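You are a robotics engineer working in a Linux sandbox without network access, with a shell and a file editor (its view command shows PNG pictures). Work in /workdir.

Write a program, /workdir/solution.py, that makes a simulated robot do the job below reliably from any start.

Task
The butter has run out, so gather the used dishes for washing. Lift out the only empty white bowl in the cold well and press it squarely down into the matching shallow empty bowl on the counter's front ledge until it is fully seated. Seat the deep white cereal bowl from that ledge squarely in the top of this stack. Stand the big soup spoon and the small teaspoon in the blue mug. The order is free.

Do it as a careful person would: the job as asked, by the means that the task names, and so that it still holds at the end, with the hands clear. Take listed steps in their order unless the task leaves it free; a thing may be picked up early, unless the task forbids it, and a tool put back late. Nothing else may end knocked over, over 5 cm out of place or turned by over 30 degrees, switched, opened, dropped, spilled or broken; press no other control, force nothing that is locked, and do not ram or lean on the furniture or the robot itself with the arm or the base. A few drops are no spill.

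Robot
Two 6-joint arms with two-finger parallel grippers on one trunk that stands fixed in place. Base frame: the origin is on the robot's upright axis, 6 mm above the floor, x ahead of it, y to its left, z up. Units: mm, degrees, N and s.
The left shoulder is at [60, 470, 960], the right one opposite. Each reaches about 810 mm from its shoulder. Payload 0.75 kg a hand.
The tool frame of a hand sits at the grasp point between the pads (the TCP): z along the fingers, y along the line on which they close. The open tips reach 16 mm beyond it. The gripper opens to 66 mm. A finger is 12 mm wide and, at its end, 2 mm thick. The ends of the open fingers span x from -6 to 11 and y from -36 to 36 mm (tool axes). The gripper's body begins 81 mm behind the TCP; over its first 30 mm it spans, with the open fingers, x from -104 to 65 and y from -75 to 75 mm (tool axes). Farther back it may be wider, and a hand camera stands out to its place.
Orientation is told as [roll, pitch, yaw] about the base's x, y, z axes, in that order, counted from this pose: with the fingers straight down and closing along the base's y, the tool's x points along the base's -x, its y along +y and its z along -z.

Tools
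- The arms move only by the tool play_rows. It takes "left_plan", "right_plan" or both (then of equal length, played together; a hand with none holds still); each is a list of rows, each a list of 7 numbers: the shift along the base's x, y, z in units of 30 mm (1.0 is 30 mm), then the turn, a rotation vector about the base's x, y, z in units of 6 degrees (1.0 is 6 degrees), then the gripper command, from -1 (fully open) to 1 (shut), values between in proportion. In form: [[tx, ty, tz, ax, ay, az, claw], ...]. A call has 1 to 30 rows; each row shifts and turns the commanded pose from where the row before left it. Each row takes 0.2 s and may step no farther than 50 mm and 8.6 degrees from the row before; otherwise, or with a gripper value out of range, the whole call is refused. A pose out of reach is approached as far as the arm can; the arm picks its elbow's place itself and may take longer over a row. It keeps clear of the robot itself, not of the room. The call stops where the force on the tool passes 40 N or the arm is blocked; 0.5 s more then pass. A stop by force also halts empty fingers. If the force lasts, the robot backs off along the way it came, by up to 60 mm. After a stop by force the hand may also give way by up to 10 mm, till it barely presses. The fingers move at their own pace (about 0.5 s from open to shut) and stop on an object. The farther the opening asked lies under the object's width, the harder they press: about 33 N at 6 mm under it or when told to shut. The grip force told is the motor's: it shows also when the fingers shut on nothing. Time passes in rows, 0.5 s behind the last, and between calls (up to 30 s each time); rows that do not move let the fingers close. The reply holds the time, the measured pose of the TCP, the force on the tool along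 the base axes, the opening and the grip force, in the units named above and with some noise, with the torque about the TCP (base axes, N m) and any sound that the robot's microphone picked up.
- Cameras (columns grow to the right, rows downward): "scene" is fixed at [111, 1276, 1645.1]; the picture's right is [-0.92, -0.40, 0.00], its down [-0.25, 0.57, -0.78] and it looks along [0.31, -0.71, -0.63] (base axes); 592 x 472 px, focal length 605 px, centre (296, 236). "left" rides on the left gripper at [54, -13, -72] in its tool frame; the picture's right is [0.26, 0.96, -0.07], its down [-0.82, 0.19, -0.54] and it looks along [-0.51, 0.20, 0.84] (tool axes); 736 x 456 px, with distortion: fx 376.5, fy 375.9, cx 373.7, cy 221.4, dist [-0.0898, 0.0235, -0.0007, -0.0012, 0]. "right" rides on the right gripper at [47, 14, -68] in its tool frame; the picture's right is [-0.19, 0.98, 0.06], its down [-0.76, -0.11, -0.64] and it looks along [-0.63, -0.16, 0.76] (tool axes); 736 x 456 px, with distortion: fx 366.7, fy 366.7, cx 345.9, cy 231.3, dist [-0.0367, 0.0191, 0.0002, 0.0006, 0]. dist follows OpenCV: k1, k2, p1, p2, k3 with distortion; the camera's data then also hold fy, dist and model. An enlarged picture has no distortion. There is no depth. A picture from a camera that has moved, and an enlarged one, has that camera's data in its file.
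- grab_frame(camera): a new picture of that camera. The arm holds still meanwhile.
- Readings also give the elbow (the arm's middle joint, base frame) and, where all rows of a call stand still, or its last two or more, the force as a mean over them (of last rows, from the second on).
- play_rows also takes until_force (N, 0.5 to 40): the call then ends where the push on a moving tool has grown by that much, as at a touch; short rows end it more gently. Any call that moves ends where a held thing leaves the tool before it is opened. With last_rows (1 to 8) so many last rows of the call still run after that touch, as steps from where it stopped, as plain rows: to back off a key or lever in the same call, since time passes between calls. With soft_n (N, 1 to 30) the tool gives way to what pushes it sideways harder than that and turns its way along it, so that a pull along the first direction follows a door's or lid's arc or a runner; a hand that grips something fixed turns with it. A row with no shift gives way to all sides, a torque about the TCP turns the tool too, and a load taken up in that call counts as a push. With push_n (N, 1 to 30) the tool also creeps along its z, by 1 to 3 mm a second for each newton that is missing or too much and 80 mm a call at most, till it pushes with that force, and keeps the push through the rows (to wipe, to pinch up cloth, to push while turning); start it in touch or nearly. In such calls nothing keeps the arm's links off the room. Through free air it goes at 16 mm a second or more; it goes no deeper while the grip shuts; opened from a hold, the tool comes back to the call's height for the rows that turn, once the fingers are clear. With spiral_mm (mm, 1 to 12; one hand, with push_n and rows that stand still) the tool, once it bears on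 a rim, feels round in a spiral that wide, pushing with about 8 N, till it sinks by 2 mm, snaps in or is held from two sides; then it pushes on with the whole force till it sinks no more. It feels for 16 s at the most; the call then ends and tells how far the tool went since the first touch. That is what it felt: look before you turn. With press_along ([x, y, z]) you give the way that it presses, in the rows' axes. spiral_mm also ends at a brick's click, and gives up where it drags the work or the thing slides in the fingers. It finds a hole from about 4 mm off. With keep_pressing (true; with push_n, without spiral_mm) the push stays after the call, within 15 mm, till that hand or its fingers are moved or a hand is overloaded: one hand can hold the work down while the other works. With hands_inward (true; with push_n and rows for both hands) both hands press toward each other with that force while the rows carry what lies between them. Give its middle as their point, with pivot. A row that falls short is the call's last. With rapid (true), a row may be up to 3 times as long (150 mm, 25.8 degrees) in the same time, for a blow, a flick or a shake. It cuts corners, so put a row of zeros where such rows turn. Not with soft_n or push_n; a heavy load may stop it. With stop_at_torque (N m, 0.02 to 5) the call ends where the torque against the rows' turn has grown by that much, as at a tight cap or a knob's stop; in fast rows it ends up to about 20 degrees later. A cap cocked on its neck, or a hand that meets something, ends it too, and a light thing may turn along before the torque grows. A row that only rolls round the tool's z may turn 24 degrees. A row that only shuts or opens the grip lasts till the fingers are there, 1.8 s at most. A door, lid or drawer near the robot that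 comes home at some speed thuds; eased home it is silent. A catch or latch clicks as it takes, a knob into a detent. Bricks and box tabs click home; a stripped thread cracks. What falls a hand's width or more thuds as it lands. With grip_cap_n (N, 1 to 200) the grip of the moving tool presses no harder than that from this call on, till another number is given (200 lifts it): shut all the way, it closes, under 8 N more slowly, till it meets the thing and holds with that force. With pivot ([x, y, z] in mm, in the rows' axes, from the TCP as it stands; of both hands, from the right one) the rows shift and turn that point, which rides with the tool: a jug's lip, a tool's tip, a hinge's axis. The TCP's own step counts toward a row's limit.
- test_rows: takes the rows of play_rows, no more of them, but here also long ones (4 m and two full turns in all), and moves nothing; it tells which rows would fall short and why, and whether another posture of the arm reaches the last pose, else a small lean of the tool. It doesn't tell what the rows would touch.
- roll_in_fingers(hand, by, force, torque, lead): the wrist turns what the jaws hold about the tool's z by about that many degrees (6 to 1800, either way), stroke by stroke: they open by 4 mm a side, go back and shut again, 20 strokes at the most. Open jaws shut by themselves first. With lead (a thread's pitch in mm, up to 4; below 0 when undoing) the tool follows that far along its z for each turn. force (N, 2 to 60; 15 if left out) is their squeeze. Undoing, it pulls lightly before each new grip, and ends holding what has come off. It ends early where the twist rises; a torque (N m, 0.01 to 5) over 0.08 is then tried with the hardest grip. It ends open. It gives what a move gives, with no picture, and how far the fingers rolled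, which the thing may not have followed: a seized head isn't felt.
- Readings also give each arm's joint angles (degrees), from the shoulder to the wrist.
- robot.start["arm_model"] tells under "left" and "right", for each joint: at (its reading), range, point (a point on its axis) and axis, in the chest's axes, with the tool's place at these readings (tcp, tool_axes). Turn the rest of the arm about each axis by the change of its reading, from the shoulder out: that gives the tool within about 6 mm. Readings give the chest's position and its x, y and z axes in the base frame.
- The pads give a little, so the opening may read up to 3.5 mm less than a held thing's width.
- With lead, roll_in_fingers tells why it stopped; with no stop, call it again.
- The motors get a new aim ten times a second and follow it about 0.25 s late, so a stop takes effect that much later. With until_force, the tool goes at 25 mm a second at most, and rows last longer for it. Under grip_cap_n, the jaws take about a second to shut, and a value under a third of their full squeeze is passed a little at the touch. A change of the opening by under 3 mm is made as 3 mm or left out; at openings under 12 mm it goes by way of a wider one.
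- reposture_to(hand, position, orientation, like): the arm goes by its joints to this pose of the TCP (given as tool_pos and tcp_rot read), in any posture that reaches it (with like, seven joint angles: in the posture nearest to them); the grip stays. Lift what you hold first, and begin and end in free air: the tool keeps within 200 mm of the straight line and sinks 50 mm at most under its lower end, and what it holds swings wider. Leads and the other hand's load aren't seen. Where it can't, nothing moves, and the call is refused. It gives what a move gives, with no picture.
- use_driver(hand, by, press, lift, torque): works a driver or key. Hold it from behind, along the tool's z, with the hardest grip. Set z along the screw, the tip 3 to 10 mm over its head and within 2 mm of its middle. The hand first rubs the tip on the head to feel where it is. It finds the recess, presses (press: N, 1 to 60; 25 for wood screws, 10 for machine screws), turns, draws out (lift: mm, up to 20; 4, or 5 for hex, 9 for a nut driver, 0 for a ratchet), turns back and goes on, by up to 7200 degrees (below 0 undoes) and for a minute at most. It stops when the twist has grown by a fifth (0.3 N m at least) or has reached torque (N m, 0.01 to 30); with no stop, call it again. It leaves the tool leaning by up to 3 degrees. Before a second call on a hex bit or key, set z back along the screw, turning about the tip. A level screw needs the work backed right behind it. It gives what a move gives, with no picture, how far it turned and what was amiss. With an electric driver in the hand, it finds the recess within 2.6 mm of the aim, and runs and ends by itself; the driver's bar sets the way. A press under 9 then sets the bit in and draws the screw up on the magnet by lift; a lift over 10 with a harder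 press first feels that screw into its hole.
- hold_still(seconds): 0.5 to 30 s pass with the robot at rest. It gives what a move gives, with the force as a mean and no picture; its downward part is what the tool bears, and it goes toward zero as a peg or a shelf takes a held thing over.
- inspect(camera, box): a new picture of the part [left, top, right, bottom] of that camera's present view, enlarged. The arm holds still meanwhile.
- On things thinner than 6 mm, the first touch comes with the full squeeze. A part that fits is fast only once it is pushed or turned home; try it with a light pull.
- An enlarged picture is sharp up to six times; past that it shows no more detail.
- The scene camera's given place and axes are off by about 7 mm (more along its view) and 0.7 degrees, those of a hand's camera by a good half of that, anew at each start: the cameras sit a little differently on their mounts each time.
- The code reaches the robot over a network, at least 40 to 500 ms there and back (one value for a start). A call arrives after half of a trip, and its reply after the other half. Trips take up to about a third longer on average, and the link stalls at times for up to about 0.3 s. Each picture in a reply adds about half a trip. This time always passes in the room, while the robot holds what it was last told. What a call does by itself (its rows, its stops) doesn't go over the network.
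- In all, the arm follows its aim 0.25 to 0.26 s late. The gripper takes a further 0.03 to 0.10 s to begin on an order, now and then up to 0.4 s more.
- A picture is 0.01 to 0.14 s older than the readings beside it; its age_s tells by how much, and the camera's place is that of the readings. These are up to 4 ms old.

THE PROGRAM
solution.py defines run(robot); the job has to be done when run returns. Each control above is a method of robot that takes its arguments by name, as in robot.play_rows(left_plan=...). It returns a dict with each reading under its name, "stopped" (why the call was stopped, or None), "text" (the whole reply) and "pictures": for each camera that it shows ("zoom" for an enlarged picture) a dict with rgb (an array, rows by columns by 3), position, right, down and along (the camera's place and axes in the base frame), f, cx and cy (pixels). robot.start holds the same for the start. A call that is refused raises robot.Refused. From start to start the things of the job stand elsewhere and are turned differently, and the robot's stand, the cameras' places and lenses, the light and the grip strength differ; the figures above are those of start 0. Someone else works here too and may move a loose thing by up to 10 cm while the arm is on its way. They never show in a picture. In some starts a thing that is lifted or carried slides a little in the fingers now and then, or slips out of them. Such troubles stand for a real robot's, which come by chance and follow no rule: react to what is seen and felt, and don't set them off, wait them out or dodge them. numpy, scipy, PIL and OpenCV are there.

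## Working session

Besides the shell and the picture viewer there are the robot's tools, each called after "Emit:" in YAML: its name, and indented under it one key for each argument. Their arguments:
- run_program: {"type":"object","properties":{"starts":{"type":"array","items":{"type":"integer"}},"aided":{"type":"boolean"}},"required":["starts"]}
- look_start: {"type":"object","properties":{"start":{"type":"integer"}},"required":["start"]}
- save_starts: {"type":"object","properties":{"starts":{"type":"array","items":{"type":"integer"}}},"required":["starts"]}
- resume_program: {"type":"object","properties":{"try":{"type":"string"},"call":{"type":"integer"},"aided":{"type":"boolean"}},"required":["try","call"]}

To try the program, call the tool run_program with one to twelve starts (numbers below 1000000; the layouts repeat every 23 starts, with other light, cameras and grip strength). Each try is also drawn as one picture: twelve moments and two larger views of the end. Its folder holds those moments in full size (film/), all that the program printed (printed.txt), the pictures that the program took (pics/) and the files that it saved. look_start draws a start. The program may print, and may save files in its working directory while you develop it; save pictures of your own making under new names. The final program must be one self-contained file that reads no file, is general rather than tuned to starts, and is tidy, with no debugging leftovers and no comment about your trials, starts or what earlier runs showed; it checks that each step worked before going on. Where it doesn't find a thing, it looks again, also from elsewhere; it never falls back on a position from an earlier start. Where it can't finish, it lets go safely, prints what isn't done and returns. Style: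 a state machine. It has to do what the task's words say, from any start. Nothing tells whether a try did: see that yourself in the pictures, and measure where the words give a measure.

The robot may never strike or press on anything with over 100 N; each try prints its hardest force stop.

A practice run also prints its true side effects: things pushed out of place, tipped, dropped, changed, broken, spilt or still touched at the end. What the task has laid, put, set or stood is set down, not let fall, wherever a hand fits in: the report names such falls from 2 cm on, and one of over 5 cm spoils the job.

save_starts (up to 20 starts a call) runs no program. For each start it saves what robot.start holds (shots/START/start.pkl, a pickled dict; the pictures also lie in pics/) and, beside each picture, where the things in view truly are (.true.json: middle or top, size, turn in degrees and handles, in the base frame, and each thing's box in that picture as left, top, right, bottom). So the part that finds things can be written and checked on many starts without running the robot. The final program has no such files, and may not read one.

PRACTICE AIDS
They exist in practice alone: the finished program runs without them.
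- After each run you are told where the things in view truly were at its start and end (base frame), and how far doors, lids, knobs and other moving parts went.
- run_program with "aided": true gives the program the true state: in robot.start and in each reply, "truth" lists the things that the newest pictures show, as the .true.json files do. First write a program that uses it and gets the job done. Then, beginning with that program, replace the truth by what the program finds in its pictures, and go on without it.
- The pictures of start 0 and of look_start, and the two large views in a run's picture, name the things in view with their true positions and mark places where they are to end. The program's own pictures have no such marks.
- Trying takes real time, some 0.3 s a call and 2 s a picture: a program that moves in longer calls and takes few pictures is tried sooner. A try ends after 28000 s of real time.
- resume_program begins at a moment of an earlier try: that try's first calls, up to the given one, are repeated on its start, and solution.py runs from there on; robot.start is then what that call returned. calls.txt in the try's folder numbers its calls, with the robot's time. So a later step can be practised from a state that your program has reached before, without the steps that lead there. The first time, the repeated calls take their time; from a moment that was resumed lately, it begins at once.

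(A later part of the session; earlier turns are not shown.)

```bash
cd /workdir && cat src/h_plans.py src/e_world.py src/d_spoons.py
```

```text
# ------------------------------------------------------------------ choosing grasps

RIM_GAP, HANDLE_GAP = 40.0, 34.0
HANDLE_SHARE = 0.29  # where a spoon is pinched, as a share of its length from the handle's end
MUG_DEPTH, MUG_BORE = 88.0, 35.0
OVER_MUG = MUG_DEPTH + 22

# `pose` is the tool's; `held` is the thing's pose in the tool frame once the fingers have squared it up.
Grasp = namedtuple("Grasp", "score clearance pose held")


def rim_pinch(dish, flip, azimuth, steeper, pitch, skew):
    """The tool's pose to pinch a bowl's wall, and how it then holds the bowl.

    The pads are `steeper` than the wall and `skew` to the rim, and the fingers are pitched in their plane.
    """
    out, around = heading(azimuth), heading(azimuth + 90)
    wall = turn(around * dish.shape.slant)
    closing = flip * wall @ out
    fingers = turn(closing * pitch) @ wall @ -UP
    square = np.column_stack([np.cross(closing, fingers), closing, fingers])
    R = turn(wall @ UP * skew) @ turn(-around * steeper) @ square
    lip = out * (dish.shape.radius - 2)
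    past = dish.shape.bite / np.cos(np.radians(pitch)) ** 0.5 - TIP
    return dish.pose.times(Pose(lip + R[:, 2] * past, R)), Pose(lip + fingers * past, square).inverse()


def bowl_grasp(arm, dish):
    """The best way for this arm to pinch a bowl: clear of things, and as square to the wall as can be."""
    obstacles = arm.obstacles(arm.side)

    def rated(flip, angles):
        pose, held = rim_pinch(dish, flip, *angles)
        slack = arm.slack(pose)
        if slack < 0.5:
            return Grasp(-1000 - arm.distance_to(pose.apply([0, 0, -200])), -1000, pose, held)
        clearance = arm.clearance([pose, arm.raised(pose, 50)], obstacles, RIM_GAP, [dish.name, "food"]).min()
        score = 30 * np.tanh(clearance / 16) + min(clearance, 0) + min(slack, 12) / 4
        return Grasp(score - np.abs(angles) @ [0, 0.25, 0.1, 0.2], clearance, pose, held)

    seeds = [(flip, np.array(angles, float)) for flip, *angles in itertools.product(
        (1, -1), range(0, 360, 15), (0, 25), range(-45, 46, 15), (0,))]
    seeds.sort(key=lambda seed: -rated(*seed).score)
    chance, results = np.random.default_rng(0), []
    for flip, angles in seeds[:5]:
        best = rated(flip, angles)
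        for spread in np.geomspace(9, 1, 220):
            tried = np.clip(angles + chance.normal(0, spread, 4), [-720, -10, -50, -25], [720, 45, 50, 25])
            grasp = rated(flip, tried)
            if grasp.score > best.score:
                best, angles = grasp, tried
        results.append(best)
    return max(results, key=lambda grasp: grasp.score)


def handiest(room, arm, held, places, dish, above, least=3.0):
    """Of these poses for a held thing in a dish, the best to come down to from `above` higher, with its score.

    It is the better, the less the arm hides the dish from the scene camera.
    """
    obstacles, sight, best = room.obstacles(arm.side), {"sight": room.sight_line(dish.rim)}, (-np.inf, None)
    touching = [dish.name, "counter", *(spoon.name for spoon in room.spoons if spoon.in_mug and dish is room.mug)]
    for place in places:
        pose = place.times(held.inverse())
        way = [pose.shifted(UP * by) for by in (0, above / 2, above)]
        slack = arm.slack(*way)
        clearance = arm.clearance(way, obstacles, 20, touching).min() if slack > least else 0
        if clearance > 4:
            score = (min(clearance, 30) + min(slack, 25) - np.abs(arm.joints_at(pose) - arm.told_joints).max() / 15
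                     + min(arm.clearance(way[1:], sight, 20, sight).min() - 45, 0) / 4)
            best = max(best, (score, place), key=lambda entry: entry[0])
    return best


def placing_pose(room, arm, held, places, dish, above):
    place = handiest(room, arm, held, places, dish, above)[1]
    if not place:
        raise Setback(f"the {arm.side} arm has no room at the {dish.name}")
    return place


def all_round(point):
    return [Pose(point, turn([0, 0, yaw])) for yaw in range(0, 360, 10)]


def handle_pinch(shape, flip, pitch, roll=0.0, share=HANDLE_SHARE):
    """The tool's pose in a lying spoon's frame: tips on the counter, fingers pitched towards the head."""
    fingers, closing = turn([roll, 0, 0]) @ turn([0, -pitch, 0]) @ -UP, turn([roll, 0, 0]) @ [0, flip, 0]
    R = np.column_stack([np.cross(closing, fingers), closing, fingers])
    heel = [FINGER[0, 2] if flip * pitch > 0 else FINGER[0, 1], 0, TIP]
    return Pose(np.array([(share - 0.5) * shape.length, 0, 0]) - R @ heel, R)


def standing_poses(shape, mug, aside=ZERO, gap=6.0, ways=AROUND[::4]):
    """Poses of a spoon on the mug's floor, `aside` from its middle, with its back `gap` from the rim."""
    poses = []
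    for way in ways:
        lean = np.degrees(np.arctan2(MUG_BORE - gap - aside @ way - shape.tip[2], MUG_DEPTH))
        R = turn([0, 0, bearing(-way)]) @ turn([0, 90 - lean, 0])
        poses.append(Pose(mug.rim - UP * MUG_DEPTH + aside - R @ shape.tip, R))
    return poses


def standing_pinches(room, arm, shape):
    """The pinches with which an arm can stand a spoon in the mug, each with its merit."""
    pinches = []
    for flip, pitch in itertools.product((1, -1), (34, 28, 20, 10, 1)):
        pinch = handle_pinch(shape, flip, pitch)
        score, place = handiest(room, arm, pinch.inverse(), standing_poses(shape, room.mug), room.mug, OVER_MUG, 13)
        if place:
            pinches.append((pinch, score / 2 - abs(pitch - 26) / 3))
    return pinches


def shifting_pinches(shape):
    """The pinches that are good enough to lay a spoon elsewhere, each with its merit."""
    return [(handle_pinch(shape, flip, pitch, roll, share), -abs(roll) / 2 - abs(pitch) / 8 - 20 * abs(share - 0.45))
            for flip, pitch, roll, share in itertools.product(
                (1, -1), range(-39, 42, 10), (0, -10, 10, -20, 20, -32, 32), (0.55, 0.42, 0.3, 0.12))
            if HANDLE_GAP / 2 * np.sin(np.radians(abs(roll))) < shape.handle_point(share * shape.length)[2] - 1]


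def spoon_grasp(arm, pose, pinches, obstacles, least):
    """The best of these pinches for a spoon lying in this pose that keeps `least` from things, or None."""
    grasps = []
    for pinch, merit in pinches:
        tool = pose.times(pinch)
        slack = arm.slack(tool)
        if slack > 4:
            clearance = arm.clearance([tool, arm.raised(tool, 45)], obstacles, HANDLE_GAP, ["counter"]).min()
            if clearance > least:
                grasps.append(Grasp(merit + min(clearance, 30) + min(slack, 12), clearance, tool, pinch.inverse()))
    return max(grasps, key=lambda grasp: grasp.score, default=None)


def free_spots(room, spoon):
    """Yields poses in which a spoon would lie clear of all else on the ledge, the nearest first."""
    things = [thing for name, thing in room.things().items() if name != spoon.name]
    spots = [Pose(point, turn([0, 0, yaw]) @ spoon.pose.R) for yaw in range(-150, 181, 30)
             for point in plane_grid(room.on_counter(room.mug.rim), 320, 40).reshape(-1, 3)]
    for spot in sorted(spots, key=lambda s: norm(s.p - spoon.pose.p) + angle_between(s.R[:, 0], spoon.pose.R[:, 0])):
        outline = spot.apply(spoon.shape.outline[::4])
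        depth = -room.counter.beyond_edge(outline)
        if (30 < depth.min() and depth.max() < room.counter.LEDGE_DEPTH - 30
                and all(thing.distance(outline).min() > 30 for thing in things)):
            yield spot


def spoon_plan(room, spoon, present=None):
    """Which arm takes a spoon and how, and where it lays it if it can't go to the mug at once."""
    arms = list(room.arms.values())
    obstacles = {name: thing for name, thing in room.obstacles().items() if name != spoon.name}
    pinches = {arm: standing_pinches(room, arm, spoon.shape) for arm in arms}

    def ranked(grasps):
        return sorted(((arm, grasp) for arm, grasp in zip(arms, grasps) if grasp),
                      key=lambda pair: -pair[1].score - 12 * (pair[0] in room.calibrated) - 60 * (pair[0] is present))

    for arm, grasp in ranked(spoon_grasp(arm, spoon.pose, pinches[arm], obstacles, 12) for arm in arms):
        return arm, grasp, None
    rough = shifting_pinches(spoon.shape)
    for arm, grasp in ranked(spoon_grasp(arm, spoon.pose, rough, obstacles, 2) for arm in arms):
        for spot in free_spots(room, spoon):
            if (spoon_grasp(arm, spot, [(grasp.held.inverse(), 0)], obstacles, 15)
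                    and any(all(spoon_grasp(taker, spot.shifted(off), pinches[taker], obstacles, 15)
                                for off in 15 * AROUND[::30]) for taker in {arm, *room.calibrated})):
                return arm, grasp, spot
    raise Setback(f"the {spoon.name} can't be taken where it lies")


# ------------------------------------------------------------------ what is known of the room

COUNTER_GUESS = 900.0
WELL_GUESS = -135.0

Sighting = namedtuple("Sighting", "camera told joints pose place size fit whiten")


class Survey:
    """Places of the vessels and the errors of arms and cameras, fitted together to all sightings."""

    def __init__(self, kinematics):
        self.kinematics = kinematics
        self.value, self.prior, self.sightings = {}, {}, []
        self.add("counter", [COUNTER_GUESS], 25)
        self.add("scene", np.zeros(6), [7, 7, 12, 0.7, 0.7, 0.7])
        for side in SIDES:
            self.add(side, np.zeros(6), [2.5, 2.5, 3.5, 0.35, 0.35, 0.35])
            self.add((side, "joints"), np.zeros(6), 2.5)
            self.add((side, "shoulder"), np.zeros(3), 3)

    def add(self, key, guess, spread):
        self.value[key] = np.array(guess, float)
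        self.prior[key] = (self.value[key].copy(), np.broadcast_to(spread, len(guess)).astype(float))

    @property
    def counter(self):
        return self.value["counter"][0]

    def pose_of(self, place):
        """A place is a rim's middle over the counter, and its swing about the two level axes."""
        return Pose(self.value[place][:3] + UP * self.counter, turn([*self.value[place][3:], 0]))

    def correction(self, side, joints):
        """What takes a pose as read at these joint angles to where it truly is."""
        arm = self.kinematics[side]
        true = arm.forward(joints + self.value[side, "joints"]).shifted(self.value[side, "shoulder"])
        return true.times(arm.forward(joints).inverse())

    def camera_pose(self, shot):
        error = self.value[shot.camera]
        pose = shot.told.times(Pose(error[:3], turn(error[3:])))
        return pose if shot.camera == "scene" else self.correction(shot.camera, shot.joints).times(pose)

    def note(self, picture, fit, place, size):
        depth_doubt = (fit.pose.p - picture.pose.p) * picture.pixel_size(fit.pose.p) / 170 / fit.support ** 2
        wobble = np.column_stack([fit.gain * [0.7, 0.7, 0.7, 1, 1], fit.gain[:, :3] @ depth_doubt])
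        whiten = np.linalg.inv(np.linalg.cholesky(np.eye(5) + wobble @ wobble.T))
        self.sightings.append(Sighting(picture.camera, picture.told, picture.joints, picture.pose,
                                       place, size, fit, whiten))
        return self.sightings[-1]

    def difference(self, sighting):
        """Shift and tilt from a vessel as sighted to where it is held to be."""
        camera, then, fit = self.camera_pose(sighting), sighting.pose, sighting.fit
        vessel = camera.inverse().times(self.pose_of(sighting.place))
        shift = then.apply(vessel.p / (1 + self.value[sighting.size] / 100)) - fit.pose.p
        lean = np.degrees(then.R @ vessel.R[:, 2] - fit.pose.R[:, 2])
        return np.array([*shift, -lean[1], lean[0]])

    def misfit(self, sighting):
        return sighting.whiten @ (sighting.fit.gain @ self.difference(sighting) - sighting.fit.rest)

    def solve(self, rounds=3):
        ends = np.cumsum([len(v) for v in self.value.values()])
        slots = {key: np.arange(end - len(v), end) for (key, v), end in zip(self.value.items(), ends)}
        guess, spread = (np.concatenate(part) for part in zip(*self.prior.values()))
        for tolerance in np.geomspace(12, 4, rounds):
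            normal = np.diag(spread ** -2)
            pull = normal @ (np.concatenate(list(self.value.values())) - guess)
            for sighting in self.sightings:
                keys = [key for key in ("counter", sighting.place, sighting.size, sighting.camera,
                                        (sighting.camera, "joints"), (sighting.camera, "shoulder"))
                        if key in self.value]
                misfit, slopes = self.misfit(sighting), []
                for key in keys:
                    for k in range(len(self.value[key])):
                        self.value[key][k] += 1e-3
                        slopes.append((self.misfit(sighting) - misfit) * 1e3)
                        self.value[key][k] -= 1e-3
                slopes, at = np.array(slopes), np.concatenate([slots[key] for key in keys])
                weight = 1 / (1 + misfit @ misfit / tolerance ** 2)
                normal[np.ix_(at, at)] += weight * slopes @ slopes.T
                pull[at] += weight * slopes @ misfit
            change = np.linalg.solve(normal, pull)
            for key, at in slots.items():
                self.value[key] -= change[at]


class Dish:
    """A bowl or the mug. Each time it comes to stand somewhere, its place is estimated anew."""

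    def __init__(self, survey, name, shape, foot=0.0):
        self.survey, self.name, self.shape = survey, name, shape
        self.place, self.known, self.fallen = (name, 0), False, False
        survey.add(name, [0], 1.0)
        self.expect(upright(ZERO), foot + shape.height, 1.0)

    def expect(self, pose, height, spread):
        """Takes the rim to be about there, `height` over the counter give or take `spread`, and level.

        For a fallen dish, neither its height nor its tilt is taken for granted.
        """
        swing = swing_between(UP, pose.R[:, 2]) * self.fallen
        spreads = (20, 8, 8) if self.fallen else (spread, 0.01, 0.01)
        self.survey.add(self.place, [*pose.p[:2], height, *swing[:2]], [100, 100, *spreads])

    def put(self, pose, height, spread):
        """Starts on a new place."""
        self.place, self.known = (self.name, self.place[1] + 1), True
        self.expect(pose, height, spread)

    @property
    def height(self):
        return self.survey.value[self.place][2]

    @property
    def pose(self):
        return self.survey.pose_of(self.place)

    @property
    def rim(self):
        return self.pose.p

    @property
    def hull(self):
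        return self.pose.apply(self.shape.skin)

    def note(self, picture, fit):
        return self.survey.note(picture, fit, self.place, self.name)


class Spoon:
    """A spoon; its pose is None while it isn't known where it is."""

    def __init__(self, name, shape):
        self.name, self.shape, self.pose, self.in_mug = name, shape, None, False
        self.missed_at = []
        self.hunches = []  # ratings and poses of what looked a little like it in the last search

    @property
    def hull(self):
        return self.pose.apply(self.shape.outline + 4 * self.shape.normals)

    @property
    def rod(self):
        return Rod(*self.pose.apply([self.shape.handle_point(0), self.shape.tip]), 2 if self.in_mug else 12)


class Drum(namedtuple("Drum", "top radius")):
    """An upright cylinder from `top` downward."""

    def distance(self, points):
        out, above = norm(level(points - self.top)) - self.radius, points[..., 2] - self.top[2]
        return np.where((out > 0) & (above > 0), np.hypot(out, above), np.maximum(out, above))


class Rod(namedtuple("Rod", "start end radius")):
    def distance(self, points):
        span = self.end - self.start
        share = np.clip((points - self.start) @ span / (span @ span), 0, 1)
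        return norm(points - self.start - share[..., None] * span) - self.radius


class Counter(namedtuple("Counter", "edge inward")):
    """The top with its well: a point on the well's near edge, and the way across that edge."""

    LEDGE_DEPTH = 290
    WELL_SIDE = 300

    @property
    def along(self):
        return np.cross(UP, self.inward)

    @property
    def tiles(self):
        """Squares that cover the ledge along the well."""
        tile = np.array([[2, 0], [2, 40], [-150, 0], [-150, 40]])
        return [self.edge + (tile + [0, y]) @ [self.inward, self.along] for y in range(-240, 240, 40)]

    def beyond_edge(self, points):
        return (points - self.edge) @ self.inward

    def over_well(self, points):
        return np.minimum(self.beyond_edge(points), self.WELL_SIDE - np.abs((points - self.edge) @ self.along))

    def bears(self, points):
        """Whether the top lies under these points, give or take a little."""
        return (self.over_well(points) < 15) & (self.beyond_edge(points) > -self.LEDGE_DEPTH - 25)

    def distance(self, points):
        inside, above = self.over_well(points), points[..., 2] - self.edge[2]
        return np.where(inside > 0, np.hypot(inside, np.maximum(above, 0)), np.maximum(above, inside))


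# ------------------------------------------------------------------ spoons in pictures

class SpoonShape:
    """A spoon lying on the counter: x runs from its handle's end to its tip, z up from the counter."""

    def __init__(self, length, head, widths, heights, head_heights):
        self.length, self.head = length, head
        end, neck = -length / 2, length / 2 - 2 * head[0]
        shares = np.array([0, 0.15, 0.35, 0.6, 0.85, 1])
        self.width = PchipInterpolator(end + shares * (neck - end), widths)
        self.height = PchipInterpolator(end + shares * (neck - end), heights)
        x = np.linspace(end + widths[0] / 2, neck - 4, 36)
        edge = np.column_stack([x, self.width(x) / 2, self.height(x)])
        oval = heading(np.linspace(155, -155, 48)) * [*head, 0]
        oval[:, 2] = np.interp(oval[:, 0], [-head[0], head[0]], head_heights)
        butt = heading(np.linspace(-110, -250, 8)) * widths[0] / 2 + edge[0] * [1, 0, 1]
        self.outline = np.vstack([edge, oval + [neck + head[0], 0, 0], edge[::-1] * [1, -1, 1], butt])
        self.normals = unit(np.cross(UP, np.roll(self.outline, -1, 0) - np.roll(self.outline, 1, 0)))
        self.parts = np.split(np.arange(120), [36, 84])
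        self.beyond = np.array([np.linspace([end - 8, y, 1], [end - 45, y, 1], 12)
                                for y in np.array([-0.6, -0.5, 0, 0.5, 0.6]) * widths[0]])
        self.tip = np.array([length / 2, 0, head_heights[1]])

    def handle_point(self, from_end):
        x = from_end - self.length / 2
        return np.array([x, 0, self.height(x)])


SOUP_SPOON = SpoonShape(177, (24, 23), (11, 11.7, 10, 7, 5.3, 7), (1.5, 1.6, 5, 11, 16, 13.5), (13, 13.7))
TEASPOON = SpoonShape(140, (23.5, 14), (9, 9, 8, 6, 4, 4), (1.5, 1.2, 3.5, 8.5, 12.8, 12), (9.5, 11))

# `quality` rates the edges all round the outline, `handle` those in view along both sides of the handle.
SpoonFit = namedtuple("SpoonFit", "pose quality handle")


def spoon_candidates(picture, shape, centre, half, allowed, count):
    """Likely poses of a spoon lying at the height of centre, where `allowed` says it can be."""
    step, lift = 1.5, UP * 8
    grid = plane_grid(centre + lift, half + shape.length / 2, step)
    usable = allowed(grid) & picture.sees(grid) & (np.abs(grid - centre).max(2) <= half)
    if not usable.any():
        return []
    margin = int(shape.length / 2 / step)
    window = tuple(slice(max(k.min() - margin, 0), k.max() + margin) for k in np.nonzero(usable))
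    grid, usable = grid[window], usable[window]
    field = blur(edge_field(picture, grid, 0.08), 0.8)
    sight = picture.pose.p - grid[usable].mean(0)
    best, best_yaw = np.zeros(usable.shape, np.float32), np.zeros(usable.shape)
    for yaw in np.arange(0, 360, 3.0):
        R = turn([0, 0, yaw])
        points = shape.outline @ R.T - lift
        cells = (points - sight * points[:, 2:] / sight[2]) / step
        scores = [match_outline(field, cells[part], shape.normals[part] @ R.T) for part in shape.parts]
        score = (np.mean(scores, 0) + np.min(scores, 0)) / 2 * usable
        best_yaw[score > best] = yaw
        best = np.maximum(best, score)
    return [Pose(grid[cell] - lift, turn([0, 0, best_yaw[cell]])) for cell in peaks(best, 21, count)]


def edge_ratings(picture, pose, points, normals):
    """How clean an edge there is across each normal, from -1 to 1, and which of the points are seen."""
    points, normals = pose.apply(points), normals @ pose.R.T
    span, seen = max(picture.pixel_size(pose.p), 0.8), picture.sees(points)

    def energy(direction, out=0):
        before, after = (picture.sample(picture.soft, points + out * normals + direction * s) for s in (-span, span))
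        return ((after - before) ** 2).mean(-1)

    across, lengthwise = energy(normals), 3 * energy(np.cross(normals, pose.R[:, 2]))
    return seen * (across - lengthwise) / (across + lengthwise + energy(normals, 3 * span + 1.5) + 0.03), seen


def fit_spoon(picture, shape, pose):
    """Slides and turns a spoon in its own plane onto the edges, and rates how well it fits."""
    pixel = picture.pixel_size(pose.p)
    for reach in (4, 3, 2, 1.5, 1.5):
        reach = max(reach, 1.5 * pixel)
        offsets, strength, seen = edge_offsets(picture, pose.apply(shape.outline),
                                               shape.normals @ pose.R.T, reach, pixel)
        slopes = np.column_stack([shape.normals[:, :2],
                                  np.radians(np.cross(shape.outline, shape.normals)[:, 2])])
        change = np.zeros(3)
        for scale in np.geomspace(reach, reach / 3, 4):
            weight = (seen & (strength > 0.05)) / (1 + ((offsets - slopes @ change) / scale) ** 2) ** 2
            change = np.linalg.solve(slopes.T * weight @ slopes + np.eye(3), slopes.T * weight @ offsets)
        pose = pose.times(Pose(np.array([*change[:2], 0]), turn([0, 0, change[2]])))
    edge, seen = edge_ratings(picture, pose, shape.outline, shape.normals)
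    parts = [edge[part].sum() / max(seen[part].sum(), 0.8 * len(part)) for part in shape.parts]
    handle = min(edge[part].sum() / max(seen[part].sum(), 14) for part in shape.parts[::2])
    runs_on = edge_ratings(picture, pose, shape.beyond, np.array([0, 1, 0]))[0].mean(1).max()
    return SpoonFit(pose, (np.mean(parts) + min(parts)) / 2 - 0.4 * max(runs_on, 0), handle)


def fit_lying_spoon(picture, shape, pose, roll):
    """The fit of a spoon that has rolled by this much; its pose is given as if it lay flat."""
    rolled = swung(upright(np.zeros(3)), UP * 8, [roll, 0, 0])
    fit = fit_spoon(picture, shape, pose.times(rolled))
    flat = fit.pose.times(rolled.inverse())
    end, tip = picture.onto(flat.apply([[-50, 0, 0], [50, 0, 0]]), pose.p[2])
    return SpoonFit(Pose((end + tip) / 2, turn(UP * bearing(tip - end))), fit.quality - 0.03 * bool(roll), fit.handle)


def spoons_in(picture, shape, centre, half, allowed):
    return [max((fit_lying_spoon(picture, shape, pose, roll) for roll in (0, -12, 12, -24, 24, 180)),
                key=lambda fit: fit.quality)
            for pose in spoon_candidates(picture, shape, centre, half, allowed, 10)]
```

```bash
cd /workdir && cat src/b_pictures.py src/c_vessels.py src/z_dev.py; cat dev/brief.sh
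```

```text
# ------------------------------------------------------------------ pictures

# A finger's cross-sections in the tool frame: z, x from and to, y from and to (beyond half the gap).
FINGER = np.array([[16, -4, 9, 0, 3], [-45, -23, 27, 6, 28], [-80, -19, 21, 9, 30]], float)


def finger_sections(gap, count):
    """Corners of `count` cross-sections of each finger, shaped (finger, section, corner, xyz)."""
    zs = np.linspace(FINGER[0, 0], FINGER[-1, 0], count)
    cuts = np.column_stack([np.interp(-zs, -FINGER[:, 0], column) for column in FINGER.T])
    finger = cuts[:, [[1, 3, 0], [1, 4, 0], [2, 3, 0], [2, 4, 0]]] + [0, gap / 2, 0]
    return np.array([finger, finger * [1, -1, 1]])


def blur(image, sigma):
    return cv2.GaussianBlur(image, (0, 0), sigma)


class Picture:
    """An image with its camera. `told` is the camera's pose as read, `pose` the best estimate."""

    def __init__(self, data, camera, tool=None, joints=None, gap=None):
        self.camera, self.tool, self.joints = camera, tool, joints
        self.rgb = np.asarray(data["rgb"], np.float32)
        self.tone = np.sqrt(self.rgb + 4)
        self.soft = blur(self.tone, 0.7)
        u, _, vt = np.linalg.svd(np.column_stack([data["right"], data["down"], data["along"]]))
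        self.pose = self.told = Pose(np.array(data["position"], float), u @ vt)
        self.focal = np.array([data["f"], data.get("fy", data["f"])], float)
        self.middle = np.array([data["cx"], data["cy"]]) - 0.5
        self.dist = np.array(data.get("dist", np.zeros(5)), float)
        self.size = np.array(self.rgb.shape[1::-1])
        self.free = np.ones(self.rgb.shape[:2], np.float32)
        if tool is not None:
            for finger in tool.apply(finger_sections(gap, 16)):
                for piece in zip(finger, finger[1:]):
                    self.hide(np.vstack(piece))
            self.free = cv2.erode(self.free, cv2.getStructuringElement(cv2.MORPH_ELLIPSE, (33, 33)))

    def hide(self, points):
        """Marks what lies behind the hull of these points as not seen."""
        pixels = np.clip(self.project(points), -4000, 4000).astype(np.int32)
        cv2.fillConvexPoly(self.free, cv2.convexHull(pixels), 0)

    def hide_balls(self, balls):
        for ball in balls:
            pixel = np.clip(self.project(ball[:3]), -4000, 4000).astype(int)
            cv2.circle(self.free, pixel.tolist(), int(min(ball[3] / self.pixel_size(ball[:3]), 500)), 0, -1)

    def without(self, hulls):
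        """A copy in which these hulls hide what lies behind them."""
        other = copy.copy(self)
        other.free = self.free.copy()
        for points in hulls:
            ahead = points[self.pose.local(points)[:, 2] > 0.4 * norm(points - self.pose.p)]
            if len(ahead) > 2:
                other.hide(ahead)
        return other

    def project(self, points):
        local = self.pose.local(points)
        depth = np.maximum(local[..., 2], 1e-2)
        x, y = local[..., 0] / depth, local[..., 1] / depth
        k1, k2, p1, p2, k3 = self.dist
        r2 = np.minimum(x * x + y * y, 3)
        gain = 1 + r2 * (k1 + r2 * (k2 + r2 * k3)) + np.where(r2 < 3, 2 * (p1 * y + p2 * x), 0)
        return np.stack([x * gain + p2 * r2, y * gain + p1 * r2], -1) * self.focal + self.middle

    def sample(self, image, points):
        """Values of one of this picture's images at points in the room."""
        pixels = np.clip(self.project(points), -9, 9999).astype(np.float32)
        grid = pixels.reshape(-1, pixels.shape[-2], 2)
        values = cv2.remap(image, grid, None, cv2.INTER_LINEAR)
        return values.reshape(pixels.shape[:-1] + image.shape[2:])

    def sees(self, points):
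        return self.sample(self.free, points) > 0.99

    def pixel_size(self, point):
        return max(self.pose.local(point)[2], 1) / self.focal[0]

    def onto(self, points, z):
        """Where the lines of sight through these points meet the height z."""
        rays = points - self.pose.p
        return self.pose.p + rays * ((z - self.pose.p[2]) / rays[..., 2:])


def plane_grid(centre, half, step):
    """A level square of points; rows run along x and columns along y."""
    ticks = np.arange(-(half // step), half // step + 1) * step
    x, y = np.meshgrid(ticks, ticks, indexing="ij")
    return centre + np.stack([x, y, np.zeros_like(x)], -1)


def edge_field(picture, grid, floor):
    """Edge directions over a plane grid, as doubled-angle vectors no longer than one."""
    tone = blur(picture.sample(picture.tone, grid), 0.7)
    gx, gy = np.gradient(tone, axis=(0, 1))
    xx, yy, xy = (gx * gx).mean(2), (gy * gy).mean(2), (gx * gy).mean(2)
    seen = cv2.erode(picture.sees(grid).astype(np.float32), np.ones((5, 5)))
    energy = (xx + yy) * seen
    weight = seen / (energy + 0.5 * blur(energy, 4) + floor ** 2)
    return np.dstack([(xx - yy) * weight, 2 * xy * weight])


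def doubled(normals):
    n = unit(normals[..., :2])
    return np.stack([n[..., 0] ** 2 - n[..., 1] ** 2, 2 * n[..., 0] * n[..., 1]], -1)


def match_outline(field, cells, normals):
    """How well an outline (in cells from its middle) fits the edge field at every cell."""
    cells = np.rint(cells[:, :2]).astype(int)
    half = np.abs(cells).max(0)
    kernel = np.zeros((*(2 * half + 1), 2), np.float32)
    np.add.at(kernel, tuple((cells + half).T), doubled(normals) / len(cells))
    return sum(cv2.filter2D(field[..., k], -1, kernel[..., k], borderType=cv2.BORDER_CONSTANT)
               for k in (0, 1))


def peaks(score, spacing, count):
    """Cells of the highest local maxima."""
    tops = np.argwhere((score >= cv2.dilate(score, np.ones((spacing, spacing)))) & (score > 0))
    return [tuple(cell) for cell in tops[np.argsort(-score[tuple(tops.T)])[:count]]]


def blueness(rgb):
    red, green, blue = np.moveaxis(rgb, -1, 0)
    return np.minimum(blue - red, 2 * (blue - green)) / (blue + red + 16) * (green > 0.9 * red)


# ------------------------------------------------------------------ bowls and mug in pictures

AROUND = heading(np.arange(0, 360, 3.0))
SWINGS = np.vstack([ZERO, 7 * AROUND[::20], 15 * AROUND[::12], 24 * AROUND[::8]])


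class Vessel:
    """The shape of something round. Its place is the middle of its rim."""

    def __init__(self, radius, height, lip, wall=(), slant=0.0, bite=0.0, nesting=0.0):
        self.radius, self.height, self.depth = radius, height, height - 6
        self.slant = slant  # of the wall just under the rim
        self.bite = bite  # how far the fingertips should reach past the rim
        self.nesting = nesting  # how far its rim stands over that of a shallow bowl in which it is seated
        bend = np.radians(np.linspace(-60, 170, 24))
        rings = [np.column_stack([radius - lip + lip * np.cos(bend), lip * np.sin(bend) - lip])]
        if wall:
            levels = np.linspace(-height, -2 * lip, len(wall) + 1)
            z = np.linspace(levels[0], levels[-1], 25)
            rings.append(np.column_stack([PchipInterpolator(levels, [*wall, radius - 0.6 * lip])(z), z]))
        self.profile = np.vstack(rings)
        radii = [*(wall or [radius]), radius]
        self.skin = np.vstack([AROUND[::5] * r + UP * z
                               for r, z in zip(radii, np.linspace(-height, 0, len(radii)))])

    def nested_in(self, lower):
        """The shape of the stack that it makes when seated in another."""
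        stack = copy.copy(self)
        stack.height = lower.height + self.nesting
        stack.profile = np.vstack([self.profile, lower.profile - [0, self.nesting]])
        stack.skin = np.vstack([self.skin, lower.skin - UP * self.nesting])
        return stack

    def outline(self, pose, eye):
        """Points of the outline as seen from `eye`, and their outward normals."""
        eye = pose.local(eye)
        r, z = self.profile.T
        slope = np.arctan2(r - (AROUND @ eye)[:, None], eye[2] - z)
        ring, slope = slope.argmax(1), slope.max(1)[:, None]
        points = AROUND * r[ring, None] + UP * z[ring, None]
        return pose.apply(points), (AROUND * np.cos(slope) + UP * np.sin(slope)) @ pose.R.T


SHALLOW = Vessel(75.8, 49.5, 2.8, (31, 48.2, 58.5, 66.3), 26, 19, 8)
DEEP = Vessel(75.0, 68.5, 1.0, (34, 49.9, 63.8, 71.5), 19, 26, 25)
MUG = Vessel(39.0, 95.0, 0.5)

# A vessel as one picture shows it. `support` is the share of the seen outline that has an edge on it,
# `seen` the share in view; the misfit of a small change d (shift, tilt) is `gain @ d - rest`.
Fit = namedtuple("Fit", "pose support seen gain rest")


def edge_offsets(picture, points, normals, reach, pixel):
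    """For each outline point: how far out the clearest edge lies, its strength, and if it is seen."""
    step = max(pixel / 2, reach / 24)
    offsets = np.arange(-int(reach / step) - 2, int(reach / step) + 3) * step
    lines = points[:, None] + normals[:, None] * offsets[:, None]
    along = unit(np.roll(points, 1, 0) - np.roll(points, -1, 0))[:, None]
    tone = np.mean([picture.sample(picture.tone, lines + along * s) for s in (-1.2, 0, 1.2)], 0)
    strength = norm(gaussian_filter1d(tone, 1.3, axis=1, order=1, mode="nearest"))
    crest = (strength[:, 1:-1] >= strength[:, :-2]) & (strength[:, 1:-1] > strength[:, 2:])
    best = 1 + (crest * (strength * np.exp(-0.7 * (offsets / reach) ** 2))[:, 1:-1]).argmax(1)
    before, at, after = (strength[np.arange(len(points)), best + k] for k in (-1, 0, 1))
    between = np.clip(0.5 * (before - after) / np.minimum(before - 2 * at + after, -1e-6), -1, 1)
    return offsets[best] + between * step, at * pixel / step, picture.sees(lines).all(1)


def fit_vessel(picture, shape, guess, reach=7.0, shift=(60, 60, 40), tilt=2.0, pivot=None):
    """Snaps a shape to the edges round a pose that may be off by `shift`, and by `tilt` about a pivot."""
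    pivot = guess.p if pivot is None else pivot
    pixel = picture.pixel_size(guess.p)
    noise = max(0.5 * pixel, 0.3)
    prior = np.diag(np.array([*shift, tilt, tilt]) ** -2.0)
    pose, state = guess, np.zeros(5)
    for share in (1, 0.7, 0.5, 0.3, 0.2, 0.2):
        width = max(reach * share, 2.2 * pixel, 1.5)
        points, normals = shape.outline(pose, picture.pose.p)
        offsets, strength, seen = edge_offsets(picture, points, normals, width, pixel)
        usable = seen & (strength > 0.08)
        if usable.sum() < 20:
            return None
        levers = np.cross(points - pivot - state[:3], normals)
        slopes, change = np.column_stack([normals, np.radians(levers[:, :2])]), np.zeros(5)
        for scale in np.geomspace(width / 2, max(noise, width / 8), 6):
            weight = usable / (1 + ((offsets - slopes @ change) / scale) ** 2) ** 2 / (3 * noise) ** 2
            change = np.linalg.solve(slopes.T * weight @ slopes + prior,
                                     slopes.T * weight @ offsets - prior @ state)
        state += change
        pose = Pose(pivot + state[:3], turn([*state[3:], 0])).times(guess.shifted(-pivot))
    misfit = offsets - slopes @ change
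    basis, gain = np.linalg.qr(slopes * np.sqrt(weight)[:, None])
    support = (usable & (np.abs(misfit) < 1.5 * noise)).sum() / seen.sum()
    return Fit(pose, support, seen.mean(), gain, basis.T @ (misfit * np.sqrt(weight)))


def fit_tilted(picture, shape, guess, pivot, shift, support):
    """The best fit of a shape that may have swung any way about a pivot, or None."""
    fits = [fit_vessel(picture, shape, swung(guess, pivot, swing), 9, shift, 8, pivot) for swing in SWINGS]
    return max((fit for fit in fits if fit and fit.seen > 0.3 and fit.support > support),
               key=lambda fit: (fit.support - 0.3) * fit.seen, default=None)


def ring_candidates(picture, shape, centre, half, rise, count, swing=ZERO):
    """Scores and poses of likely rims within `half` of centre and `rise` of its plane, the best first.

    The plane is level, but for the rotation vector `swing`.
    """
    picture = copy.copy(picture)
    picture.pose = swung(picture.pose, centre, -swing)
    step = max(shape.radius / 45, 0.8 * picture.pixel_size(centre))
    grid = plane_grid(centre, half + 1.2 * shape.radius, step)
    field = blur(edge_field(picture, grid, 0.08), 1.0)
    drop = picture.pose.p[2] - centre[2]
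    if drop < 2 * rise + 20:
        return []
    rises = np.linspace(-rise, rise, 2 * int(rise / drop * shape.radius / step + 0.5) + 1)
    rises -= rises.mean()
    scores = np.array([match_outline(field, AROUND * shape.radius * drop / (drop - r) / step, AROUND)
                       for r in rises])
    best, heights = scores.max(0) * (np.abs(grid - centre).max(2) <= half), centre[2] + rises[scores.argmax(0)]
    return [(best[cell], swung(upright(picture.onto(grid[cell], heights[cell])), centre, swing))
            for cell in peaks(best, int(0.5 * shape.radius / step), count)]


def is_empty(picture, shape, pose):
    """Whether a bowl's inside looks plain rather than patchy."""
    points = pose.apply(np.linspace(0.1, 0.85, 12)[:, None, None] * shape.radius * AROUND)
    shade, seen = np.log(picture.sample(picture.rgb, points) + 8), picture.sees(points)
    pairs = seen & np.roll(seen, 4, 1)
    return pairs.any() and np.abs(shade - np.roll(shade, 4, 1))[pairs].mean() < 0.11


def bowls_in(picture, shapes, centre, half):
    """Scores and fits of bowls with rims at about the height of centre, the best first."""
    found = []
    for score, pose in ring_candidates(picture, shapes[0], centre, half, 30, 8):
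        fits = [fit_vessel(picture, shape, pose) for shape in shapes if score > 0.25]
        fit = max(filter(None, fits), key=lambda f: f.support, default=None)
        if fit and fit.seen > 0.55 and abs(fit.pose.p[2] - centre[2]) < 60:
            found.append((score / fit.seen * (1 + fit.support) / 2, fit))
    return sorted(found, key=lambda entry: -entry[0])


def fallen_bowls_in(picture, shape, centre, half):
    """Yields the fits of empty bowls round centre, however they lie; the level ones come first."""
    for swing in SWINGS:
        for _, pose in ring_candidates(picture, shape, centre, half, 55, 4, swing):
            fit = fit_vessel(picture, shape, pose, 9, tilt=8)
            if fit and fit.seen > 0.55 and fit.support > 0.7 and is_empty(picture, shape, fit.pose):
                yield fit


def wall_blueness(picture, rim):
    facing = heading(bearing(picture.pose.p - rim) + np.arange(-60, 61, 10.0)) * MUG.radius
    points = rim + facing - UP * np.arange(20, 85, 10)[:, None, None]
    colours = picture.sample(picture.rgb, points)[picture.sees(points)]
    return np.median(blueness(colours)) if len(colours) else 0.0


def mug_in(picture, centre, half):
    """The fit of the mug-sized ring with the bluest wall under it, or None."""
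    grid = plane_grid(centre - UP * MUG.height / 2, half, 6.0)
    blue = blur(np.maximum(blueness(picture.sample(blur(picture.rgb, 1.5), grid)), 0), 3)
    best, best_score = None, 0.03
    for cell in peaks(blue, 21, 4):
        for score, pose in ring_candidates(picture, MUG, grid[cell] + UP * MUG.height / 2, 70, 25, 2):
            fit = fit_vessel(picture, MUG, pose, 5.0)
            if fit and fit.seen > 0.55 and fit.support > 0.55:
                score *= fit.support * (wall_blueness(picture, fit.pose.p) + 0.05)
                if score > best_score:
                    best, best_score = fit, score
    return best




import pickle, time, traceback
np.set_printoptions(precision=1, suppress=True, linewidth=220)
def log(*a):
    with open('log.txt','a') as f: print(*a,file=f)
TN={'shallow bowl':'spare bowl','blue mug':'mug'}
class Dev: T={}; fresh={}; calls=0; job=None; n=0; t=0
def note_truth(r):
    Dev.fresh={}
    for t in r.get('truth') or []:
        if 'centre' in t and 'size' in t:
            if t['name']=='mug' and t['size'][2]!=95: continue
            if t['name']=='mug' and 'spare bowl' in Dev.T and norm(np.subtract(t['centre'],Dev.T['spare bowl']['centre']))>480: continue
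            old=Dev.T.get(t['name']); Dev.T[t['name']]=Dev.fresh[t['name']]=t
            if old and t['name'] in ('mug','spare bowl','butter bowl','cereal bowl','teaspoon','soup spoon') and (norm(np.subtract(t['centre'],old['centre']))>1.9 or abs(t['tilt']-old['tilt'])>1):
                log('  TRUE',t['name'],t['centre'],'moved',np.subtract(t['centre'],old['centre']),'yaw',t['yaw'],'tilt',t['tilt'],'z',t['foot_top_z'])
def rim_of(n):
    t=Dev.T[n]; f=np.array([*t['centre'][:2],t['foot_top_z'][1]])
    if n=='mug': f-=18.4*heading(t['yaw'])
    return f
class Spy:
    def __init__(s,robot): s.r=robot; s.start=robot.start; s.Refused=robot.Refused; note_truth(robot.start); note_truth(robot.start)
    def __getattr__(s,k):
        def f(**kw):
            r=getattr(s.r,k)(**kw); Dev.calls+=1; Dev.t=r.get('time',Dev.t)
            if r.get('pictures'): note_truth(r)
            if r.get('stopped') and 'passed its limit' not in r['stopped']: log('  STOPPED',r['stopped'][:250])
            for l in r.get('text','').split('\n'):
                if 'sound' in l or 'heard' in l: log('  SOUND',l[:200])
            return r
        return f
_play=Arm.play
def play(self,poses,rest=0,**o):
    r='SLIP'
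    try:
        r=_play(self,poses,rest,**o); return r
    finally: log('     play',Dev.calls,self.side[0],len(poses),o or '','at',self.pose.p,'err',(self.pose.p-poses[-1].p) if len(poses) else '',turn_vector(self.pose.R@poses[-1].R.T) if len(poses) else '','F',self.force,'bend',round(self.told_joints[2]-self.kinematics.crank),'gap',self.gap,(r or '').replace('(the readings are from after the stop); the commanded pose is now the measured one','').replace('the force on the tool passed its limit','FORCE'))
Arm.play=play
def wrap(cls,name,after):
    f=getattr(cls,name)
    def g(self,*a,**k):
        r=f(self,*a,**k); after(self,r,*a); return r
    setattr(cls,name,g)
def keep(pic,tag,**extra):
    d=dict(pic.__dict__); d.update(pose=tuple(pic.pose),told=tuple(pic.told),tool=pic.tool and tuple(pic.tool),rgb=pic.rgb.astype(np.uint8),tone=None,soft=None,free=pic.free.astype(np.uint8))
    j=Dev.job; room=j.room
    pickle.dump(dict(pic=d,T=dict(Dev.T),tool=j.arm and tuple(j.arm.pose),held=j.held and tuple(j.held),item=getattr(j.item,'name',''),rims={x.name:x.rim for x in room.known},counter=room.counter and tuple(room.counter),handle=room.handle,spoons={s.name:(tuple(s.pose),s.in_mug) for s in room.spoons if s.pose},**extra),open(f'k{Dev.calls:03d}_{tag}.pkl','wb'))
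def held_err(tag):
    j=Dev.job; n=getattr(j.item,'name','')
    if n in Dev.fresh and j.arm and len(j.arm.load):
        P=j.arm.pose.times(j.held); t=Dev.fresh[n]; c=P.apply([0,0,t['size'][2]/2*(1 if 'spoon' in n else -1)])
        log('  HELD',tag,n,'err',c-t['centre'],'in tool',(c-t['centre'])@j.arm.pose.R,'tilt',round(angle_between(P.R[:,2],UP),1),t['tilt'])
def shot(self,pic,*a): keep(pic,Dev.state+'_'+pic.camera[0]); held_err('pic')
wrap(Room,'shoot',shot)
wrap(Room,'sight',lambda s,f,dish,pic,*a: f and log('    sight',pic.camera,dish.name,f'{f.support:.2f} {f.seen:.2f}',f.pose.p-dish.rim,turn_vector(f.pose.R)[:2]))
def still(s,r,dish,pic):
    f=fit_vessel(s.unhidden(dish,pic),dish.shape,dish.pose,7,(3,3,2),.5); log('  still',pic.camera,r,f and f'{f.support:.2f} {f.seen:.2f} {f.pose.p-dish.rim}')
wrap(Room,'stands_still',still)
wrap(Room,'spot_food',lambda s,r,pic: log('  food',[(d.top-s.butter.rim)@np.array([s.counter.inward,s.counter.along]).T for d in s.others.values()],'wall',round(s.counter.beyond_edge(s.butter.rim))))
def spoon_err(sp):
    if sp.name not in Dev.T or not sp.pose: return ''
    t=Dev.T[sp.name]; return f"{sp.name} err {-sp.pose.local(t['centre'])+[0,0,t['size'][2]/2]} yaw {(bearing(sp.pose.R[:,0])-t['yaw']+180)%360-180:.1f}"
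wrap(Room,'spot_spoons',lambda s,r,*a: log('  spoons',*[spoon_err(x) or x.name for x in r]))
wrap(Room,'sight_handle',lambda s,r,sp,pic: log('  handle',r,spoon_err(sp)))
_si=spoons_in
def spoons_in(*a):
    r=_si(*a); log('    quality',a[1].length,[round(float(f.quality),2) for f in sorted(r,key=lambda f:-f.quality)[:3]]); return r
wrap(Room,'sight_in_mug',lambda s,r,sp,pic: log('  in mug',pic.camera,r,spoon_err(sp)))
wrap(Room,'held_bowl',lambda s,r,arm,sh,held: log('  held_bowl',r[0] and (r[0].p-held.p,round(angle_between(r[0].R[:,2],held.R[:,2]),1)),'stack seen',r[1]))
wrap(Room,'top_of_stack',lambda s,r,arm: log('  top tilt',np.degrees(r.R[:2,2]),'true',Dev.T.get(s.stack.name,{}).get('tilt')))
wrap(Arm,'press',lambda s,r,f,t: f>10 and log('  pressed',f,'at',round(s.pose.apply([2.5,0,16])[2]-Dev.job.item.rim[2]+Dev.job.item.shape.depth,1)))
wrap(Arm,'ease_down',lambda s,r,z: log('  eased',round(s.pose.p[2]-z,1),s.force))
wrap(Room,'seek_fallen',lambda s,r,b,a: log('  FALLEN',r,b.rim,round(b.pose.tilt,1),Dev.T.get(b.name)))
wrap(Room,'find_again',lambda s,r,b,a: log('  AGAIN',b.name))
def report(room):
    log('  ERR',*[f'{d.name[:4]}{d.place[1]} {d.rim-rim_of(TN.get(d.name,d.name))}'+(f' FALLEN centre {d.pose.apply([0,0,-d.shape.height/2])} tilt {d.pose.tilt:.0f}' if d.fallen else '') for d in room.known if TN.get(d.name,d.name) in Dev.T],'counter',round(room.survey.counter,1))
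def state_logger(name):
    f=getattr(Job,name)
    def g(self):
        Dev.state=name; log('STATE',name,getattr(self.item,'name',''),'call',Dev.calls,'t',Dev.t,'cpu',round(time.process_time()))
        try: r=f(self)
        except Exception as e:
            log('SETBACK',repr(e)); raise
        if name in ('look_round','find_bowl','find_spoon','carry_bowl','carry_spoon'): report(self.room); held_err('end')
        if name.startswith('find') and self.grasp:
            g_=self.grasp; log('  GRASP',self.arm.side,f'{g_.score:.0f} clear {g_.clearance:.0f}',g_.pose.p,'fingers',g_.held.R[2],'q',self.arm.joints_at(g_.pose),'turns',turn_vector(g_.pose.times(g_.held).R)[:2],'relay',self.place.p if name=='find_spoon' and self.place else None)
        return r
    setattr(Job,name,g)
for n in list(vars(Job)):
    if n.endswith(('_bowl','_spoon','_round')) or n in ('recover','finish'): state_logger(n)
def run(robot):
    Dev.job=Job(Spy(robot))
    if SKIP_BOWLS: del Dev.job.todo[Dev.job.room.butter],Dev.job.todo[Dev.job.room.cereal]
    Dev.job.run()
SKIP_BOWLS=False
#!/bin/bash
for d in "$@"; do echo "== $d"; grep -e SETBACK -e "GRASP" -e held_bowl -e "top tilt" -e pressed -e eased -e FALLEN -e AGAIN -e "in mug" -e SLIP -e "TRUE mug" -e "TRUE spare" -e "still" -e SOUND -e "HELD pic .*bowl" -e "l 0  at.*gap [1-9]\.[0-9] " -e "r 0  at.*gap [1-9]\.[0-9] " /workdir/runs/$d/log.txt | sed -E 's/ +play.*gap/ gap/; s/ fingers.*turns/ turns/; s/array|np.float64|relay None//g; s/err \[[^]]*\] in tool//; s/ +/ /g' | sed -E "s/HELD pic [a-z]* bowl//; s/stack seen True//; s/TRUE spare bowl [^m]*/base /; s/ z \[.*//" | grep -v "still scene True" | cut -c1-110 | awk '/GRASP|SETBACK/{printf "\n"} {printf "%s;", $0} END{print ""}'; done
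```

```bash
cd /workdir && grep -n -B16 -A6 "SETBACK" runs/016_start20/log.txt | cut -c1-220 | head -60; ls runs | tail -20; du -sh runs; df -h /workdir | tail -1
```

```text
24-  food [array([0., 0.]), array([  -9.8, -163.1])] wall 98
25-  ERR shal2 [-9.3 -3.7  1.5] cere2 [-8.2 -3.1  3.4] butt1 [-9.  -3.3  0.4] blue1 [-9.2 -4.8  3. ] counter 910.6
26-STATE find_bowl butter bowl call 20 t 30.2 cpu 5
27-     play 21 l 12  at [ 542.1  582.  1038.1] err [-3.1  0.1  0.6] [ 0.  -0.4 -0.1] F [-23.6  -6.4 -10.5] bend 43 gap 66.0 
28-    sight left butter bowl 0.56 0.97 [ 1.8 -2.2 -4.7] [-1.8  1.5]
29-  ERR shal2 [-9.4 -3.   0.7] cere2 [-8.3 -2.2  2.7] butt1 [-9.  -4.  -2.4] blue1 [-8.9 -4.   2.5] counter 909.9
30-  GRASP left 30 clear 29 [591.  657.3 818.8] fingers [ 0.1 -0.4 -0.9] q [ 25.8  58.3  43.7 -17.2  81.9  22.2] turns [6.8 0.7] relay None
31-STATE take_bowl butter bowl call 22 t 34.6 cpu 7
32-     play 23 l 6  at [592.4 657.7 969.8] err [1.4 0.4 1. ] [0.2 0.2 0.4] F [-27.8 -14.   -7.3] bend 13 gap 40.0 
33-     play 24 l 3  at [592.6 657.8 932.3] err [1.6 0.5 3.5] [ 0.2 -0.8  0.1] F [0.2 0.1 5.9] bend 15 gap 40.0 
34-     play 25 l 2  at [590.4 657.  887.6] err [-0.6 -0.3 -6.2] [-0.2  0.9 -0.1] F [-11.4  -5.8  -2.1] bend 23 gap 40.0 stopped in row 2 (left hand): FORCE at 40 N 
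35-     play 26 l 2  at [590.4 656.5 867.6] err [-0.6 -0.8  3.9] [-0.4  0.6  0.1] F [-3.9 -1.3  0.1] bend 27 gap 40.0 stopped in row 2 (left hand): FORCE at 40 N 
36-  still scene True 0.88 0.49 [0.4 0.3 0.1]
37-     play 28 l 2  at [587.7 655.2 829.9] err [-3.3 -2.1 -8.8] [-0.4  0.6  0.1] F [28.2 13.3 -1.8] bend 33 gap 40.0 
38-     play 29 l 1  at [592.4 657.7 834.9] err [ 1.4  0.4 10.2] [ 0.3 -0.7 -0.2] F [-17.2  -8.1  -0.9] bend 32 gap 40.0 
39-     play 30 l 1  at [594.7 659.4 834.4] err [3.7 2.  9.6] [ 0.8 -1.4 -0.1] F [7.3 3.3 4.8] bend 32 gap 40.0 
40:SETBACK Setback("the fingers don't get over the butter bowl's rim")
41-STATE recover butter bowl call 30 t 45.7 cpu 7
42-     play 31 l 5  at [591.2 658.4 874.2] err [ -3.5  -1.  -10.2] [-0.7  1.5  0.1] F [-2.3 -1.5 -8.3] bend 27 gap 40.0 
43-     play 32 l 5  at [591.  658.6 931.5] err [-0.2  0.3  7.2] [ 0.3 -0.8  0.2] F [-31.4 -14.6  -5.5] bend 17 gap 40.0 
44-     play 33 l 5  at [592.2 658.2 947.3] err [  1.2  -0.4 -34.2] [-1.6  3.8  0. ] F [-32.1 -15.6  -7.6] bend 18 gap 40.0 stopped in row 4 (left hand): FORCE at 40 N 
45-     play 34 l 3  at [592.7 658.  962. ] err [  1.7  -0.6 -19.4] [-0.8  2.1  0.1] F [-27.4 -13.8  -7.9] bend 19 gap 40.0 stopped in row 3 (left hand): FORCE at 40 N 
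46-     play 35 l 2  at [592.7 658.4 970.7] err [  1.8  -0.2 -10.7] [-0.2  0.7  0.3] F [16.5  7.1  7. ] bend 21 gap 40.0 stopped in row 2 (left hand): FORCE at 40 N 
012_start9
013_start0
013_start2
013_start3
013_start9
014_start10
014_start11
014_start12
014_start14
014_start7
014_start8
015_start1
015_start10
015_start15
015_start17
015_start18
015_start21
016_start1
016_start10
016_start20
3.0G	runs
/dev/vda        252G  5.6G   76G   7% /
```

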